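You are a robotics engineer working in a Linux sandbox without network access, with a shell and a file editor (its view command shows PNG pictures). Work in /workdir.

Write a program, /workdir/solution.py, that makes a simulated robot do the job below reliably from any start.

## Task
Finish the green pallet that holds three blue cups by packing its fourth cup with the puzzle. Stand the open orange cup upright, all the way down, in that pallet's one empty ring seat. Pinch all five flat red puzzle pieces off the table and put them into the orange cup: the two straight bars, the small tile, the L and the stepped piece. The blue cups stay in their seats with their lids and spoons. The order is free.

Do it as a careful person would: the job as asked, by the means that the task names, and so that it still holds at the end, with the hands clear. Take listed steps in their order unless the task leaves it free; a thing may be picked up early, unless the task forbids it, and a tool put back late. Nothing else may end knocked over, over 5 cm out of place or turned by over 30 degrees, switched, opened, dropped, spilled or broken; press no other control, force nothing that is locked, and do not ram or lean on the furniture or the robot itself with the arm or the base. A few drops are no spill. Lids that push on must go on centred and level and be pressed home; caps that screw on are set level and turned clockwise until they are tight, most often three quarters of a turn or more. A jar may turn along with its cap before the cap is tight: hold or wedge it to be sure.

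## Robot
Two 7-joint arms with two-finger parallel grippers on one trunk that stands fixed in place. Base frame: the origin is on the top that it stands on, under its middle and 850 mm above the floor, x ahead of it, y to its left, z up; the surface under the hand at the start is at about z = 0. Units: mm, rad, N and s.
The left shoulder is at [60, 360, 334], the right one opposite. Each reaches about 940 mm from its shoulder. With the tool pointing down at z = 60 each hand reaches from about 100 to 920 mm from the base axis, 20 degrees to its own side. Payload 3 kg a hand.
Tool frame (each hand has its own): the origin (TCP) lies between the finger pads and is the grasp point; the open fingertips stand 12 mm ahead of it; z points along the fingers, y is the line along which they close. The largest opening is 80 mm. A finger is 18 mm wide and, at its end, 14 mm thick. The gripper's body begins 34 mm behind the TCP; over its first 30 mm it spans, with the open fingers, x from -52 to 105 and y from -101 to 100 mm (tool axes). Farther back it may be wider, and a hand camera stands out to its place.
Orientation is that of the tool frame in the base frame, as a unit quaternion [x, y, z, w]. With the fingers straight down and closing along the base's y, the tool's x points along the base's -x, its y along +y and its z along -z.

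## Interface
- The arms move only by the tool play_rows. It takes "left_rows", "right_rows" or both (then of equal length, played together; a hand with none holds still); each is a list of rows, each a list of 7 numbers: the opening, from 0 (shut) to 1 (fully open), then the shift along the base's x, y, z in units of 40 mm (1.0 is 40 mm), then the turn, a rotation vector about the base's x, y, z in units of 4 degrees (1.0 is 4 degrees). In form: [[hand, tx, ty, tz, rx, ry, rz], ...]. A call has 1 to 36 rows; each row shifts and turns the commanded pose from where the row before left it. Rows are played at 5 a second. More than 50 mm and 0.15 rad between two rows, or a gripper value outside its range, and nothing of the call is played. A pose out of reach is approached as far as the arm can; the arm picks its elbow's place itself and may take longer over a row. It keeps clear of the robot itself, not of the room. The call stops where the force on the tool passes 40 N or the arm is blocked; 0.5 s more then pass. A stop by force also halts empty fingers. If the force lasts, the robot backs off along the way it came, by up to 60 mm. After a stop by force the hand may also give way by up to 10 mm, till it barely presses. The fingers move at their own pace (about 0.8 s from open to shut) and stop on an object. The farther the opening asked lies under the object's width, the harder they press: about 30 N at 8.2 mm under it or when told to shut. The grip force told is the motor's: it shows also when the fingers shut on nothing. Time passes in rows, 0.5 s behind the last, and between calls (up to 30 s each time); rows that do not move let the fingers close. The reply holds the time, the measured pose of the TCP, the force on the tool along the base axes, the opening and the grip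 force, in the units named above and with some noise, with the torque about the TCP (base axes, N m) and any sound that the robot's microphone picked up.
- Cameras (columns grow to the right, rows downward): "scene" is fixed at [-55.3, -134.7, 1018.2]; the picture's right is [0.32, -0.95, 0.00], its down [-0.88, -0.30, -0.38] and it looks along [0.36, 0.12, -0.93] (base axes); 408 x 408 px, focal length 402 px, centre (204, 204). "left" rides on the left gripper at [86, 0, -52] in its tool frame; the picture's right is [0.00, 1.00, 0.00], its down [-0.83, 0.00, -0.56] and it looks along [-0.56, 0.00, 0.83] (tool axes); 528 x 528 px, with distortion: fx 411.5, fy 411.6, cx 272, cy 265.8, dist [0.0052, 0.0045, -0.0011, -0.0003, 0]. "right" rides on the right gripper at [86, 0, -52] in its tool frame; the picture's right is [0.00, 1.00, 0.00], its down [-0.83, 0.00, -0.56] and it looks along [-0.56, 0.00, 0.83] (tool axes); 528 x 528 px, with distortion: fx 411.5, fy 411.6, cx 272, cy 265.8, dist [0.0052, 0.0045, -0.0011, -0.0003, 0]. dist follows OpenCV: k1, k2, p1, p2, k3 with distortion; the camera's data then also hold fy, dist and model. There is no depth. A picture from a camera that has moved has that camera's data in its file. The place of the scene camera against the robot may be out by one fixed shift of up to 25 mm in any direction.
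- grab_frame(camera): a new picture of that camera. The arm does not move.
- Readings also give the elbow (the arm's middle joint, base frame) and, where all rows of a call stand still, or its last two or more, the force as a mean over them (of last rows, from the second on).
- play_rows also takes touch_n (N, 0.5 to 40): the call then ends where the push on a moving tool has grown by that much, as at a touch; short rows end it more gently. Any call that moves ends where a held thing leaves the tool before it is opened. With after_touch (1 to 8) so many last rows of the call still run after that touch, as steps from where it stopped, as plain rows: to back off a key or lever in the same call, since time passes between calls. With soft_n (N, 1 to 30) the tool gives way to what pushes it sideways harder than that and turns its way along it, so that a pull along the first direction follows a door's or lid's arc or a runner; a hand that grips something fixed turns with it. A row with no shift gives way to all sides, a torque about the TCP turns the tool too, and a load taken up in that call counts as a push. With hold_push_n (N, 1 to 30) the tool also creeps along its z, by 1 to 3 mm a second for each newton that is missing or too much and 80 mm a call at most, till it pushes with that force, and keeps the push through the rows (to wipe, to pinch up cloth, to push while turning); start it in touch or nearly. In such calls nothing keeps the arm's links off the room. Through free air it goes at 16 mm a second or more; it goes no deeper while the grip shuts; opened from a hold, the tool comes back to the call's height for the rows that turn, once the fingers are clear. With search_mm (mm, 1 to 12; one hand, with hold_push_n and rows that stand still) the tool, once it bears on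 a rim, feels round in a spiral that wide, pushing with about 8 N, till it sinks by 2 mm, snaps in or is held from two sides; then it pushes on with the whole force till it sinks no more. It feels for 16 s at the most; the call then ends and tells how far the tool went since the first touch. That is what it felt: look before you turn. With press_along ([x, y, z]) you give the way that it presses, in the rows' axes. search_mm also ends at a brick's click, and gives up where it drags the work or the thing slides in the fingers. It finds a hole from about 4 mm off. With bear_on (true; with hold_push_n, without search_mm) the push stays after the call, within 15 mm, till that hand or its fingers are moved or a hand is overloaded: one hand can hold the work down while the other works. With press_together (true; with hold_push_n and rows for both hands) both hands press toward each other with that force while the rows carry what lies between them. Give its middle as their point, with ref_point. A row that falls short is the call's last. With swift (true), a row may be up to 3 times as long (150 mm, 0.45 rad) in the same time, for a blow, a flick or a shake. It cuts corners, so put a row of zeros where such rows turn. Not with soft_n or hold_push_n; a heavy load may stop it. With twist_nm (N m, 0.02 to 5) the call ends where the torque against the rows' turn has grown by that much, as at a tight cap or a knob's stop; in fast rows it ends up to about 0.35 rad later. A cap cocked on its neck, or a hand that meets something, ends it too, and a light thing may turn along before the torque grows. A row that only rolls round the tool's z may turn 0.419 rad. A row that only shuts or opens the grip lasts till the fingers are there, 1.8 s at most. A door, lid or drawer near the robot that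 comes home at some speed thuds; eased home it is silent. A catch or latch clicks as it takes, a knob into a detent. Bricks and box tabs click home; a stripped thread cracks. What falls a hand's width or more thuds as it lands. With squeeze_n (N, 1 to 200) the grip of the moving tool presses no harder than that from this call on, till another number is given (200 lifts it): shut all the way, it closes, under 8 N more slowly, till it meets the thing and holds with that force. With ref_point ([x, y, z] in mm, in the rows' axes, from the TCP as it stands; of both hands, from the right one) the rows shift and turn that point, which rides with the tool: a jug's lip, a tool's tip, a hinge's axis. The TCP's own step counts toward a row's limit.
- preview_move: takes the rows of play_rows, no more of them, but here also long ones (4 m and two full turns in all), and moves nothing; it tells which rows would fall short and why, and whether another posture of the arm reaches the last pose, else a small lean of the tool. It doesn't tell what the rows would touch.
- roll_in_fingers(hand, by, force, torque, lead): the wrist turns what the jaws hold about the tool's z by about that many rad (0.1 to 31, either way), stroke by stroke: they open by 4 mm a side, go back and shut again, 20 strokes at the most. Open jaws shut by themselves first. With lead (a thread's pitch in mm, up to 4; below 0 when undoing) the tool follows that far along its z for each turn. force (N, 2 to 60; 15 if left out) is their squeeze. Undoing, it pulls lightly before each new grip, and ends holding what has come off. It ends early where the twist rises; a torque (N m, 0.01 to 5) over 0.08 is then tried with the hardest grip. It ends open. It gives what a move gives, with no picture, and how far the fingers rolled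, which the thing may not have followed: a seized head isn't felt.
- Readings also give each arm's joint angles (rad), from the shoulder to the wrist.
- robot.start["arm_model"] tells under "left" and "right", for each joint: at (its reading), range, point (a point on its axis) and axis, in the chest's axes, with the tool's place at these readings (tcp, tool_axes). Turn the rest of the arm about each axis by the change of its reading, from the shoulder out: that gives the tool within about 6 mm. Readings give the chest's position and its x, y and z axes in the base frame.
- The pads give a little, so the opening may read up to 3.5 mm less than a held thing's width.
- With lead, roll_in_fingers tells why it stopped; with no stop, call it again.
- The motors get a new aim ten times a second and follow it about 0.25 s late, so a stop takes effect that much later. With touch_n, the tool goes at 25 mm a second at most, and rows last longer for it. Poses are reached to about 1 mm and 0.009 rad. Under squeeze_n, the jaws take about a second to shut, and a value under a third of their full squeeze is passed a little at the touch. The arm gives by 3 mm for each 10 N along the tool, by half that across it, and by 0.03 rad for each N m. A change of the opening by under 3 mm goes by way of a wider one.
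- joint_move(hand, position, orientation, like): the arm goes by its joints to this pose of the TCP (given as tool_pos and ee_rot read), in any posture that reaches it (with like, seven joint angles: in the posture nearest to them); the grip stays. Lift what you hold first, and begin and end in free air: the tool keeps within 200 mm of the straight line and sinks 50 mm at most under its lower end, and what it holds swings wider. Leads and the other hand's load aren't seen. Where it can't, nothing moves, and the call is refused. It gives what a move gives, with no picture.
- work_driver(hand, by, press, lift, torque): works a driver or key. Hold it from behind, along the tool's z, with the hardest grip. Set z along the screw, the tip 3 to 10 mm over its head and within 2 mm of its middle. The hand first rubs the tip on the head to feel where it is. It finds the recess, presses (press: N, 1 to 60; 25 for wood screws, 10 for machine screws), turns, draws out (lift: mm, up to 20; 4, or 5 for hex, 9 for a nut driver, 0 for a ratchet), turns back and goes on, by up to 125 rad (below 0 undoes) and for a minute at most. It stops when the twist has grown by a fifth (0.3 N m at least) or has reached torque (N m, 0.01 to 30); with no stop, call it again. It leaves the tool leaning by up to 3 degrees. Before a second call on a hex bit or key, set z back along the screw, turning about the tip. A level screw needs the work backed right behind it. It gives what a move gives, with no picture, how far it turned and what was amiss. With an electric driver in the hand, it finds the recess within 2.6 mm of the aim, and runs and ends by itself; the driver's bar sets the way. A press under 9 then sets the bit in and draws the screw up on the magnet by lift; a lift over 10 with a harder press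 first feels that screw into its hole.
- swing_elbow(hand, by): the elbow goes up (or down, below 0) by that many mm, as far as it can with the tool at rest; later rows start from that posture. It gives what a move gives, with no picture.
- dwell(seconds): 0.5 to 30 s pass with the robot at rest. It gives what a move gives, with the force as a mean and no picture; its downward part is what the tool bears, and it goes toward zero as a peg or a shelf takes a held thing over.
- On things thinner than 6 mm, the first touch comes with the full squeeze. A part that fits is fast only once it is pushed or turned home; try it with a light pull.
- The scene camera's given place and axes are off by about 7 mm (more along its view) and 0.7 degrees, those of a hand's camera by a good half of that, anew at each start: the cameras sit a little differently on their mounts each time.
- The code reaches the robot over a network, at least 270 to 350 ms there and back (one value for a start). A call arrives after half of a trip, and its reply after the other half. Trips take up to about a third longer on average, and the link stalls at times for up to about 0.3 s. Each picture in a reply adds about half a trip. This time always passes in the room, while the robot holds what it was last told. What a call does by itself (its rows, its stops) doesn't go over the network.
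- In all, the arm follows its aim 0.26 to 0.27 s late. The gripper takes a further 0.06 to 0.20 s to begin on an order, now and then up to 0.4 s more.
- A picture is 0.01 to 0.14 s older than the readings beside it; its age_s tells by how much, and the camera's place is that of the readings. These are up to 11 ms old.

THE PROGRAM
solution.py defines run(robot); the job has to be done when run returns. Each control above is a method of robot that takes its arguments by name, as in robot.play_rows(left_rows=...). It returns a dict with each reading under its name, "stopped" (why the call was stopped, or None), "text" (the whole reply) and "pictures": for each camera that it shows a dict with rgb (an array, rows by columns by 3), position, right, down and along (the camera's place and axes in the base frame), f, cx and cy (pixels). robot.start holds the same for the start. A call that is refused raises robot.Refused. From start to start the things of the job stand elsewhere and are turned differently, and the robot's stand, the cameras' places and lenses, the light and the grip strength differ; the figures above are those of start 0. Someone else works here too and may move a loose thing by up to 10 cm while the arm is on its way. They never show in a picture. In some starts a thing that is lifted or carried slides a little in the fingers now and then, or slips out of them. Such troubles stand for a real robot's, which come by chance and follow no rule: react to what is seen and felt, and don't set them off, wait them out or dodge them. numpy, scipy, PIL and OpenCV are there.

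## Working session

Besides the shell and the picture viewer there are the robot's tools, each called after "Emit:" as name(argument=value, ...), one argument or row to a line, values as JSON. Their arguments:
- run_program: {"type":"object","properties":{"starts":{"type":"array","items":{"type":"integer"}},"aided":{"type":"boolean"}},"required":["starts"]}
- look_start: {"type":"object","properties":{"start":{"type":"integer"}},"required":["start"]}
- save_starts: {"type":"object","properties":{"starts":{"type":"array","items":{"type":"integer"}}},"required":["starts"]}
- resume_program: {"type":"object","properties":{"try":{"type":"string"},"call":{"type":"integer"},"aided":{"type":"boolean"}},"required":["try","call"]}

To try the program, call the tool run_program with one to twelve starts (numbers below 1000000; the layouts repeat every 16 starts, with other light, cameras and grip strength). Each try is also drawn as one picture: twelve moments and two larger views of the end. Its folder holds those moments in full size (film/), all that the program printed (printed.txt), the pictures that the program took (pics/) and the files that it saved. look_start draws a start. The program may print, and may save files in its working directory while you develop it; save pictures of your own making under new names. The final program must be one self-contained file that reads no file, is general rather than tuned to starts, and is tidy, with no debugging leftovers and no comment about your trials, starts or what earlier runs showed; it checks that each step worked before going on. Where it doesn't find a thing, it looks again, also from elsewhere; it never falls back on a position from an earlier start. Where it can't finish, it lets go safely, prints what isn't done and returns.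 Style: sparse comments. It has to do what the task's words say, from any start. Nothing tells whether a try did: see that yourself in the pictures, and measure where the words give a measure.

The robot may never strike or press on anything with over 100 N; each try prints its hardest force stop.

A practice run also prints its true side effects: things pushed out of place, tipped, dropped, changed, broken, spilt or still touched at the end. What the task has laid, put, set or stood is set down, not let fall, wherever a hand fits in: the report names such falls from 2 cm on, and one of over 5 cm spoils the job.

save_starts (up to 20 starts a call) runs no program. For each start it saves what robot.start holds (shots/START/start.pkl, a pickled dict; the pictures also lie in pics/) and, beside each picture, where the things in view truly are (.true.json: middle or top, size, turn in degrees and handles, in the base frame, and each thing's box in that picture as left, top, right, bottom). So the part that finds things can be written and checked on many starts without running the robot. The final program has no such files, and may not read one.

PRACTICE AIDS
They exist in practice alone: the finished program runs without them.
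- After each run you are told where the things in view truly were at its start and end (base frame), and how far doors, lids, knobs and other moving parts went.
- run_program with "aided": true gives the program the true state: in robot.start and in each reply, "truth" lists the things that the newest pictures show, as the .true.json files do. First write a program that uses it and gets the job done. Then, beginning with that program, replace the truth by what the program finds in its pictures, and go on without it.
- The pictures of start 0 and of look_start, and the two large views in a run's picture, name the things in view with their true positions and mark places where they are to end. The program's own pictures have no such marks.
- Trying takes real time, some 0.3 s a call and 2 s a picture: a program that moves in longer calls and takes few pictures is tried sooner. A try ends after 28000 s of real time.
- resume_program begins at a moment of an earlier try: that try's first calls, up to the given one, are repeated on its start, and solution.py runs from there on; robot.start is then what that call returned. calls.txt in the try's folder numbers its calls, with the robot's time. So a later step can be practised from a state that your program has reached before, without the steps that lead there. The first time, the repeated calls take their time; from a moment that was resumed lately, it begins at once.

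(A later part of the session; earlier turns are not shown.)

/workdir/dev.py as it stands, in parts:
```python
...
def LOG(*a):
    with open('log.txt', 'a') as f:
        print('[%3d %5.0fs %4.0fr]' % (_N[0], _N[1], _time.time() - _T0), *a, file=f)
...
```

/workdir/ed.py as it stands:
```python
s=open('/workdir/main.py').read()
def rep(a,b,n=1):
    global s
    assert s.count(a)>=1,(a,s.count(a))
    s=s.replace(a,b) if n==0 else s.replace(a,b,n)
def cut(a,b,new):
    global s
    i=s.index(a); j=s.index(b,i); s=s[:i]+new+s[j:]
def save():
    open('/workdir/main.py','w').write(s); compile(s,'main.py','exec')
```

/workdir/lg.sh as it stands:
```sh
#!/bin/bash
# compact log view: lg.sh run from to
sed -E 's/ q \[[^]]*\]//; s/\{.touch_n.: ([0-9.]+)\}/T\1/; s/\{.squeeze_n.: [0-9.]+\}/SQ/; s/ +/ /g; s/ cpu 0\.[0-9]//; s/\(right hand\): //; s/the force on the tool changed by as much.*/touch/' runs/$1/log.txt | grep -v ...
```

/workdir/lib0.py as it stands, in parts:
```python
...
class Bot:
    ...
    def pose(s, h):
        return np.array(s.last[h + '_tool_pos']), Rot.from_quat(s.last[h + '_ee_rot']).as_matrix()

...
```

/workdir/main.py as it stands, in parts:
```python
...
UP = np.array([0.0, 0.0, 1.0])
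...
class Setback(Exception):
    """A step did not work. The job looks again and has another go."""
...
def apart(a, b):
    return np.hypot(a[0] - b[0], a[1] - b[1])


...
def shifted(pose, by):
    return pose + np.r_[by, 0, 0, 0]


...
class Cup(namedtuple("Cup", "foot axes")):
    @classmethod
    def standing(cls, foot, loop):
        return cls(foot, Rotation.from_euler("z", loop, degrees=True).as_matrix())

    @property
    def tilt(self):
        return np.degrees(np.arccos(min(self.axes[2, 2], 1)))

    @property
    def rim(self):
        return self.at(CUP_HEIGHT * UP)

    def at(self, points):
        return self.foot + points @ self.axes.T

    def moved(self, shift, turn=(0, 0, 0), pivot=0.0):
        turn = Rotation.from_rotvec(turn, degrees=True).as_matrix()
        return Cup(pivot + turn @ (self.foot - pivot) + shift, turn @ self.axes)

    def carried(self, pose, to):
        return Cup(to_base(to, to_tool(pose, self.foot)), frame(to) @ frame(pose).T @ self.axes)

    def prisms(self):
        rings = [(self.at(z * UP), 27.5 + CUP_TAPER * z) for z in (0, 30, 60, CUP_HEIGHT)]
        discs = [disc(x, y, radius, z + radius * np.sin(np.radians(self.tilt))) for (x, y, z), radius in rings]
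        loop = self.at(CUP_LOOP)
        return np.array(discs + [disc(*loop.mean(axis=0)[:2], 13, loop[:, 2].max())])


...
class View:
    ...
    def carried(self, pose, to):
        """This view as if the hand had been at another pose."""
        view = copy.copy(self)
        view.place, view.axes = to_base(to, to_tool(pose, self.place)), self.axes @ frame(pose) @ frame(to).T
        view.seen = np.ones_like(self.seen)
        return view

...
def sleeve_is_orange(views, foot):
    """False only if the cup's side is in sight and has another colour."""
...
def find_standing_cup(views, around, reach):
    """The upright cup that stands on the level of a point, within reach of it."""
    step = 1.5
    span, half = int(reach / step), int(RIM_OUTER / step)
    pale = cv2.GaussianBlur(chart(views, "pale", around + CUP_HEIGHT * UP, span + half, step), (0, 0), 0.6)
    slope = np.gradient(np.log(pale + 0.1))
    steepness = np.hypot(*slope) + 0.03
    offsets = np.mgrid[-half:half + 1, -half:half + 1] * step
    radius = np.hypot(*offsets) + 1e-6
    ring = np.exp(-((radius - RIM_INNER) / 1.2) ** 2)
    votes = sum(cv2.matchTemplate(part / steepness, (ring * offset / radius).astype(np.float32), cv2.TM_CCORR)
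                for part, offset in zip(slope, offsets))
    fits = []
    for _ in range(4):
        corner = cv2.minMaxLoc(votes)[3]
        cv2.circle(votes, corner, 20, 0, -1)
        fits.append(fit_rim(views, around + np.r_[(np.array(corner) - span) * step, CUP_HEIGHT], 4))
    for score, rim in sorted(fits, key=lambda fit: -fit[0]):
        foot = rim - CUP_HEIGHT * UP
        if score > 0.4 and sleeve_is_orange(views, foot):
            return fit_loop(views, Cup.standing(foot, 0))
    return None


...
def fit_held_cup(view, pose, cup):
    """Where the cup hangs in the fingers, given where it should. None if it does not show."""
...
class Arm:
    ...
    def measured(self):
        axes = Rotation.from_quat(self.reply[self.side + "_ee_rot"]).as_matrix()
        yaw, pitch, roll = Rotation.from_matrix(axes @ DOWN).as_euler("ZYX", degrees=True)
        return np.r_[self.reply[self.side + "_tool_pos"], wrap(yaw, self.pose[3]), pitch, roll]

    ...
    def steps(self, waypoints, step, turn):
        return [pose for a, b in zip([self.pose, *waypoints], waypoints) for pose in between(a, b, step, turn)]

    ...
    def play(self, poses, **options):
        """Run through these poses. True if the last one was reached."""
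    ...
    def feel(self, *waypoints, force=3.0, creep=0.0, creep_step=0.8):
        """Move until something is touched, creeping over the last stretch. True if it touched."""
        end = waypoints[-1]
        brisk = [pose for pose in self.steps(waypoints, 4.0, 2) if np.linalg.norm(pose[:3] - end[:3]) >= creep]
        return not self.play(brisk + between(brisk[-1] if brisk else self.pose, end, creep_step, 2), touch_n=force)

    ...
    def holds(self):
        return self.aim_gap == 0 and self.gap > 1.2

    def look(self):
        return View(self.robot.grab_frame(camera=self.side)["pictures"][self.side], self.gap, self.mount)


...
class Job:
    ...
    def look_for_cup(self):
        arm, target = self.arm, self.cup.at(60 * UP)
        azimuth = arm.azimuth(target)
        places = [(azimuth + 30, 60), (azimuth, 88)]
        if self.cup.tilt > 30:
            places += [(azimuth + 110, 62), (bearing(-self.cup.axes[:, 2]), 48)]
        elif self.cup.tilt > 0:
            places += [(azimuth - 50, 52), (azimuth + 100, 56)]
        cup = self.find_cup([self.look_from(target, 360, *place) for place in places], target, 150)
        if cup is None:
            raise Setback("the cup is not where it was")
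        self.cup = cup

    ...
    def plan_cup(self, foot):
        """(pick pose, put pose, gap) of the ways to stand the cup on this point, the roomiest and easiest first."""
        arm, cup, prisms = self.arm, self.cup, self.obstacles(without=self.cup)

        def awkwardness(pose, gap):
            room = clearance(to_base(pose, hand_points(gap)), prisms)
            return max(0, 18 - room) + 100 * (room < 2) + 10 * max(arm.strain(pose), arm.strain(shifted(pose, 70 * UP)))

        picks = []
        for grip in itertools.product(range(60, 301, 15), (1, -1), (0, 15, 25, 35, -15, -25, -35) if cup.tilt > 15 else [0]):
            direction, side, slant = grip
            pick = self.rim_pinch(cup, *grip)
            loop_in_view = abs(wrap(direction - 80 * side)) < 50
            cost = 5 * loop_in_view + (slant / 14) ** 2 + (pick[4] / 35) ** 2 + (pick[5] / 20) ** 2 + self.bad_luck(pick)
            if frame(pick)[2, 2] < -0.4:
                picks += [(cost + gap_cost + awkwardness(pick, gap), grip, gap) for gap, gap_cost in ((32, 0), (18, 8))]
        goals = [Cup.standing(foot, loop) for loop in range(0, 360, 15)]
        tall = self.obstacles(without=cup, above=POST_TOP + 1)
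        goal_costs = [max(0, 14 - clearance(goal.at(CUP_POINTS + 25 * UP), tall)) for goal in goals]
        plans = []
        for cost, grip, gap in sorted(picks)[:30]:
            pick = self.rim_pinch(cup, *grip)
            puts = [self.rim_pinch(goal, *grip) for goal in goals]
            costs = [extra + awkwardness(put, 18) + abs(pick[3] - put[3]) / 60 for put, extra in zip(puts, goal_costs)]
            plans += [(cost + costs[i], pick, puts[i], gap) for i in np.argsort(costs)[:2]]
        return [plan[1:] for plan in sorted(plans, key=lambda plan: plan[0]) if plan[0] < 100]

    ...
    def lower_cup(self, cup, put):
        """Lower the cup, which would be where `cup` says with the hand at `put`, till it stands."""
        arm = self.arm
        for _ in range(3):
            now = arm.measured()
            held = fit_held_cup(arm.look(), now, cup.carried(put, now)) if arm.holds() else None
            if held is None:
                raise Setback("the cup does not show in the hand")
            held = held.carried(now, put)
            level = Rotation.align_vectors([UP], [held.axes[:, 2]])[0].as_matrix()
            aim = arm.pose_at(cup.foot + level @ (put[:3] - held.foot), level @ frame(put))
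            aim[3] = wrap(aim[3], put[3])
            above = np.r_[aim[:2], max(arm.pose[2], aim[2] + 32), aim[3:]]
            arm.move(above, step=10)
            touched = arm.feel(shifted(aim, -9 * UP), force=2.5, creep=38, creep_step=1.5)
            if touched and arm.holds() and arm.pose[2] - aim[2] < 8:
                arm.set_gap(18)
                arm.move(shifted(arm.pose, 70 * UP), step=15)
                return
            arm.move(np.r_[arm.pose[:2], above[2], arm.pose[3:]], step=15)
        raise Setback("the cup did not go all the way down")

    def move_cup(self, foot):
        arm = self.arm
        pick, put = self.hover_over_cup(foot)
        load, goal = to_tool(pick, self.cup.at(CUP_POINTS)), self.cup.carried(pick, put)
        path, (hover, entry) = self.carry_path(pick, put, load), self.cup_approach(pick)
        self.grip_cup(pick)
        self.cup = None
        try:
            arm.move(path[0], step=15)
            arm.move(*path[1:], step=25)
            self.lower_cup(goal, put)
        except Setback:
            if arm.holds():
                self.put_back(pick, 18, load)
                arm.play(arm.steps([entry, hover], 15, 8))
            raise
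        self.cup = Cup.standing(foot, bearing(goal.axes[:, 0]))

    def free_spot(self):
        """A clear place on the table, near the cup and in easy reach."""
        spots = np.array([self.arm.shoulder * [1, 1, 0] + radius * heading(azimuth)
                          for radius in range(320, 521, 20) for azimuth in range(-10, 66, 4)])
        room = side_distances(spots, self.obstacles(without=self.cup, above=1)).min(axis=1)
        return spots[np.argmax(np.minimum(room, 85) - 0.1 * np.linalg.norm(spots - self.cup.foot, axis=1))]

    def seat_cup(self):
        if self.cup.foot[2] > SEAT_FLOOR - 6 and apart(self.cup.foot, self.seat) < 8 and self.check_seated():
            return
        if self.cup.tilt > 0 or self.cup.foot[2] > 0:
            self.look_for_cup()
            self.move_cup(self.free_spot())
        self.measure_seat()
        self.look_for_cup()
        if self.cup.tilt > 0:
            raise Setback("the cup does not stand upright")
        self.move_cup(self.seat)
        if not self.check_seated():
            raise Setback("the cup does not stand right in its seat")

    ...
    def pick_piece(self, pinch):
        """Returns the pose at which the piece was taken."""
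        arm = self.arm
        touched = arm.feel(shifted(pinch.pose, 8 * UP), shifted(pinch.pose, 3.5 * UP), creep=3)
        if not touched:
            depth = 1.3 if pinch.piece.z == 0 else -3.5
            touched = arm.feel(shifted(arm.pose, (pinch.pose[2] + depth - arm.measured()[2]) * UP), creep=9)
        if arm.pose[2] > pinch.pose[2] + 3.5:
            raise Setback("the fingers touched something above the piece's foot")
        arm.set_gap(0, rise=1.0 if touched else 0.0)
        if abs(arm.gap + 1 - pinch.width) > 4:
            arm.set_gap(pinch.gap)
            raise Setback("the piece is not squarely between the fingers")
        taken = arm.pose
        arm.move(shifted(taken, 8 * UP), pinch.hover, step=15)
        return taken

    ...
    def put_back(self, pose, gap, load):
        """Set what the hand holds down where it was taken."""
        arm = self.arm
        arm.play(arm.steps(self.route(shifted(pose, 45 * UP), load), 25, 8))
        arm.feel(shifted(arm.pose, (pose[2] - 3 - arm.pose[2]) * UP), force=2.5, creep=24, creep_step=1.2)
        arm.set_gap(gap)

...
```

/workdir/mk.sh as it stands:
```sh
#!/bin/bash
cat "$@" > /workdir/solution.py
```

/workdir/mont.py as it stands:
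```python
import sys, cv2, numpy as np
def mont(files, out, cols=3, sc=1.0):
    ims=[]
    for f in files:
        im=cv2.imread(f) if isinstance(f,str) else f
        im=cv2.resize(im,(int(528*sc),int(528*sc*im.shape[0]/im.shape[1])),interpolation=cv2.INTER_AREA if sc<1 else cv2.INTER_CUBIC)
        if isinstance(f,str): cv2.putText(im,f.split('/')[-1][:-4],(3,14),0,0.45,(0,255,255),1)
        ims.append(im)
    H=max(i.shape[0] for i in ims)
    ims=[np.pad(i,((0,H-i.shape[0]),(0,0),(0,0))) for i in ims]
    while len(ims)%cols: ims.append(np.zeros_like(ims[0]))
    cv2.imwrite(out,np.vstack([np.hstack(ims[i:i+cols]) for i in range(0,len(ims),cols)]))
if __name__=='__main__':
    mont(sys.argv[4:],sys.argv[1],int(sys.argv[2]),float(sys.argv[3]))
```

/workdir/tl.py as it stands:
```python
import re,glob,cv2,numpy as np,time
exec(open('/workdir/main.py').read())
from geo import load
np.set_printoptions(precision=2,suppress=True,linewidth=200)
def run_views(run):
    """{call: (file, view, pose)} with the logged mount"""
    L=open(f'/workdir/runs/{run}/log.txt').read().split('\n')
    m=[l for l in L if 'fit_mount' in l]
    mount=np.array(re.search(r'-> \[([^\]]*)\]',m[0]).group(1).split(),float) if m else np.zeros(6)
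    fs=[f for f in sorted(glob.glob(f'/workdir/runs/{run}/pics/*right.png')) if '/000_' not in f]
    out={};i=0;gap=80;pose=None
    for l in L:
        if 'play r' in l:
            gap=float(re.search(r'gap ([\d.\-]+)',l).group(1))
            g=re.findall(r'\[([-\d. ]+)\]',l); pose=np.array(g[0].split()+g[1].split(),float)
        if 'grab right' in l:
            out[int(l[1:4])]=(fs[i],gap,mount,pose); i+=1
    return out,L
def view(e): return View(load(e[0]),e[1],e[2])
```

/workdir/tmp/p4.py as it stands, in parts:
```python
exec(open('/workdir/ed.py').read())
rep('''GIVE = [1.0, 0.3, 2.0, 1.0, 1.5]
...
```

```bash
cd /workdir && ./lg.sh 014_start1 126 215 185 | grep -v -e "grab" -e "locate" -e flat_things -e fit_piece -e "fit_rim () -> (0.0" -e "fit_rim () -> (-0" | awk '!(/play r/ && /gap (79|80)/)' | head -48;  python3 - <<'E'
exec(open('/workdir/tl.py').read())
import os
V,L=run_views('014_start1')
fs=sorted(glob.glob('/workdir/runs/014_start1/pics/*right.png')); print(len(fs),len(V),fs[:3])
ks=[k for k in V if 27<=k<=42 or 121<=k<=133]; print(ks)
os.system('cd /workdir; python3 mont.py tmp/a.png 4 0.62 '+' '.join(V[k][0] for k in ks))
E
```

```text
[129 502s 537r] measure_seat () -> None cpu 4.3
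[133 510s 545r] fit_rim () -> (0.57, [405.66 -4.43 95. ])
[133 510s 545r] fit_rim () -> (0.12, [414.59 124.32 95. ])
[133 510s 545r] find_standing_cup () -> None
[133 510s 546r] find_standing_cup () -> None
[133 510s 546r] spot_sleeve () -> None
[133 510s 546r] find_fallen_cup () -> None
[133 510s 546r] !! seat_cup the cup is not where it was
[152 540s 595r] fit_rim () -> (0.67, [406.19 -3.29 95. ])
[152 540s 597r] find_standing_cup () -> Cup([406.2 -3.3 0. ] axis [0. 0. 1.] loop [-0.05 -1. 0. ] tilt 0.0) cpu 2.8
[152 540s 603r] survey () -> None cpu 13.8
[156 563s 634r] measure_seat () -> None cpu 3.5
[160 570s 644r] fit_rim () -> (0.56, [405.68 -4.33 95. ])
[160 570s 645r] fit_rim () -> (0.11, [416.38 124.84 95. ])
[160 570s 645r] find_standing_cup () -> Cup([405.7 -4.3 0. ] axis [0. 0. 1.] loop [-0.1 -0.99 0. ] tilt 0.0)
[161 570s 649r] preview every row is in reach
[162 578s 653r] play r 13 [376.6 30.6 156.7] [39. 0.1 -7.9] F [-0.2, 0.5, 0.2] gap 32.0 
[163 578s 654r] fit_rim () -> (0.57, [410.78 -2.36 95. ])
[163 578s 654r] hover_over_cup () -> ([387.14 26.84 83. 39. 0. -7.97], [421.38 240.69 110. 60. 0. -7.97]) cpu 2.1
[164 584s 659r] play r 21 T2.0 [387.5 26.8 82.5] [39. 0.3 -7.9] F [0.2, 0.8, 0.2] gap 32.0 
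[165 586s 662r] play r 3 SQ [387.6 26.8 82.7] [39. 0.1 -7.9] F [-0.1, 0.1, 0.3] gap 3.5 
[165 586s 662r] grip_cup () -> None
[166 588s 665r] play r 6 [386.7 26.6 146.2] [39. 0.3 -7.9] F [1.3, 0.0, -0.6] gap 3.2 
[167 591s 672r] play r 12 [420.4 241.1 147.6] [60.1 0.1 -7.9] F [-0.7, -0.8, -1.1] gap 3.2 
[168 591s 674r] fit_held_cup () -> Cup([452.4 225.6 68.8] axis [-0.01 -0.04 1. ] loop [ 0.27 -0.96 -0.03] tilt 2.2)
[169 593s 677r] play r 2 [421.8 240.4 147.1] [60.1 2.2 -8.7] F [0.4, -0.4, -0.7] gap 3.2 
[170 599s 687r] play r 30 T2.5 [423.1 240.1 107.3] [60.2 2.1 -8.7] F [0.0, -0.6, -0.2] gap 3.2 STOP stopped in row 25 touch
[171 601s 689r] play r 3 SQ [423.1 240.2 107.2] [60.2 2.1 -8.7] F [0.5, -0.2, 0.5] gap 18.5 
[172 603s 692r] play r 6 [423. 240.6 178.1] [60.2 2.1 -8.7] F [-0.4, -0.8, 0.1] gap 18.5 
[172 603s 692r] lower_cup () -> None
[172 603s 692r] move_cup () -> None cpu 2.4
[176 611s 703r] fit_rim () -> (0.83, [455.04 221.61 124. ])
[176 611s 703r] check_seated () -> True
[176 611s 703r] seat_cup () -> None cpu 7.5
[177 611s 705r] preview every row is in reach
[177 611s 705r] choose_pinch () -> (Pinch([ 445.63 -174.18 12. 84.91 0. 0. ] gap 31.0 w 17.0), ([464.39 195.68 263.81 110.81 6.18 0.09], [462.52 158.7 247.43 108.22 5.56 0.08], [460.64 
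[178 616s 708r] play r 13 [ 445.2 -175.1 63.9] [85.1 -0.2 -0.2] F [-0.7, -0.1, -0.4] gap 30.9 
[180 623s 717r] play r 17 T3.0 [ 446.2 -174.8 15.8] [85.1 -0.2 -0.1] F [0.6, 0.2, 0.6] gap 30.9 
[181 624s 719r] play r 4 T3.0 [ 445.6 -174.6 12.7] [85.1 -0.2 -0.1] F [-0.4, 0.3, 0.8] gap 30.9 
[182 626s 721r] play r 3 SQ [ 445.6 -174.7 12.7] [85.1 -0.2 -0.1] F [0.6, 0.1, 1.1] gap 16.6 
[183 628s 723r] play r 5 [ 445.3 -174.2 63.2] [84.7 0. 0. ] F [-0.4, -0.6, 0.3] gap 16.6 
[183 628s 723r] pick_piece () -> [ 445.73 -174.59 12.85 85.02 -0.19 -0.06]
[183 628s 723r] release_point () -> [ 0. 0. -16.]
[184 634s 732r] play r 24 [454.9 220.8 186.4] [130.5 0.5 -0.1] F [-0.7, -0.2, -0.1] gap 16.6 
[185 634s 734r] fit_rim () -> (0.78, [455.5 221.54 124. ])
[185 634s 735r] held_piece () -> arr(8, 3)
[185 634s 735r] release_point () -> [ 0. 0. -16.]
[186 640s 743r] play r 22 T2.5 [456.4 221.8 108.7] [131. 0.1 0.3] F [-0.6, 0.2, -0.8] gap 16.6 
106 106 ['/workdir/runs/014_start1/pics/063_right.png', '/workdir/runs/014_start1/pics/065_right.png', '/workdir/runs/014_start1/pics/068_right.png']
[28, 30, 32, 34, 37, 42, 121, 127, 129, 131, 133]
```

View /workdir/tmp/a.png

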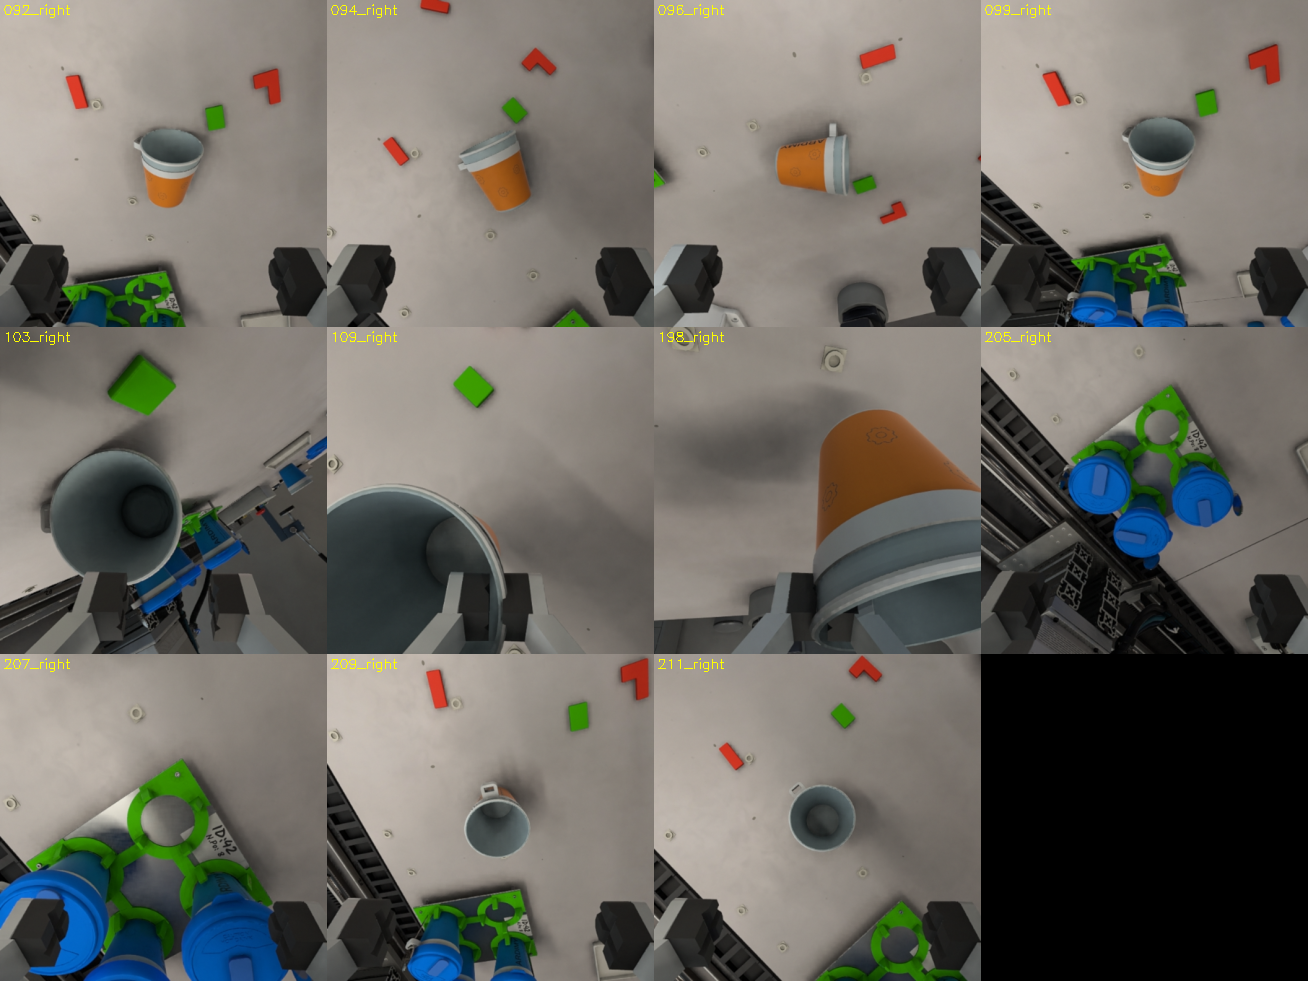

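```bash
cd /workdir && cat > tmp/p5.py <<'E'
exec(open('/workdir/ed.py').read())
rep('if score > 0.4 and sleeve_is_orange(views, foot):','if score > 0.4 and (apart(foot, around) < 25 or sleeve_is_orange(views, foot)):')
rep('''            now = arm.measured()
            held = fit_held_cup(arm.look(), now, cup.carried(put, now)) if arm.holds() else None
            if held is None:
                raise Setback("the cup does not show in the hand")
            held = held.carried(now, put)
''','''            now, view = arm.measured(), arm.look()
            if not arm.holds():
                raise Setback("the cup has slipped out")
            seen = fit_held_cup(view, now, cup.carried(put, now))
            held = seen.carried(now, put) if seen else cup
''')
rep('''            cost = 5 * loop_in_view + (slant / 14) ** 2''','''            cost = 5 * (loop_in_view or slant > 0) + (slant / 14) ** 2''')
rep('''- 0.1 * np.linalg.norm(spots - self.cup.foot, axis=1))]''','''- 0.1 * np.abs(np.linalg.norm(spots - self.cup.foot, axis=1) - 60))]''')
rep('''        if self.cup.tilt > 0 or self.cup.foot[2] > 0:
            self.look_for_cup()
''','''        if not self.cup.on_its_foot:
            self.look_for_cup()
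''')
rep('''        if self.cup.tilt > 0:
            raise Setback("the cup does not stand upright")''','''        if not self.cup.on_its_foot:
            raise Setback("the cup does not stand on the table")''')
rep('''    @property
    def rim(self):''','''    @property
    def on_its_foot(self):
        return self.tilt < 15 and self.foot[2] < 12

    @property
    def rim(self):''')
rep('''        arm.feel(shifted(arm.pose, (pose[2] - 3 - arm.pose[2]) * UP), force=2.5, creep=24, creep_step=1.2)
''','''        if arm.holds():
            arm.feel(shifted(arm.pose, (pose[2] - 3 - arm.pose[2]) * UP), force=2.5, creep=24, creep_step=1.2)
''')
rep('''        except Setback:
            if arm.holds():
                self.put_back(pick, 18, load)
                arm.play(arm.steps([entry, hover], 15, 8))
            raise
''','''        except Setback:
            if arm.holds():
                self.put_back(pick, 18, load)
                arm.play(arm.steps([shifted(arm.pose, stop[:3] - pick[:3]) for stop in (entry, hover)], 15, 8))
            raise
''')
rep('depth = 1.3 if','depth = 1.5 if')
save()
E
python3 tmp/p5.py
cat > dev_drop.py <<'E'


# ---- harness: lets things fall on purpose (development only)
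import os as _os, re as _re
_S = int(_re.search(r'start(\d+)', _os.getcwd()).group(1))
_rng = np.random.default_rng(_S + 7)
_state = {'cup': CUP_DROPS, 'piece': PIECE_DROPS}
_move = Arm.move
def _drop_move(self, *way, step=45.0):
    kind = {25: 'cup', 35: 'piece'}.get(step)
    if kind and self.holds() and _state[kind] > 0:
        _state[kind] -= 1
        poses = self.steps(way, step, 8)
        back = _rng.uniform(*(CUP_BACK if kind == 'cup' else PIECE_BACK))
        k = int(np.argmin([abs(apart(p, poses[-1]) - back) for p in poses]))
        tail = (poses[k + 1:] + [poses[-1]] * 5)[:5]
        poses = poses[max(0, k - 30):k + 1] + tail
        if k > 30: self.play(self.steps(way, step, 8)[:k - 30])
        rows = self.rows(poses)
        for r in rows[max(0, len(rows) - 7):-1]: r[0] = (self.gap + 14) / 80
        LOG('DROP', kind, 'back', back, poses[-6])
        self.reply = self.robot.play_rows(right_rows=rows); self.pose = self.measured()
        self.play([self.pose] * 4)
        raise Setback('dropped on purpose')
    return _move(self, *way, step=step)
Arm.move = _drop_move
E
printf '\nCUP_DROPS=1; PIECE_DROPS=3; CUP_BACK=(0,110); PIECE_BACK=(30,150)\n' > tmp/cfg.py; ./mk.sh main.py dev.py tmp/cfg.py dev_drop.py; cp main.py tmp/main_v015.py
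```

```text
(no output)
```

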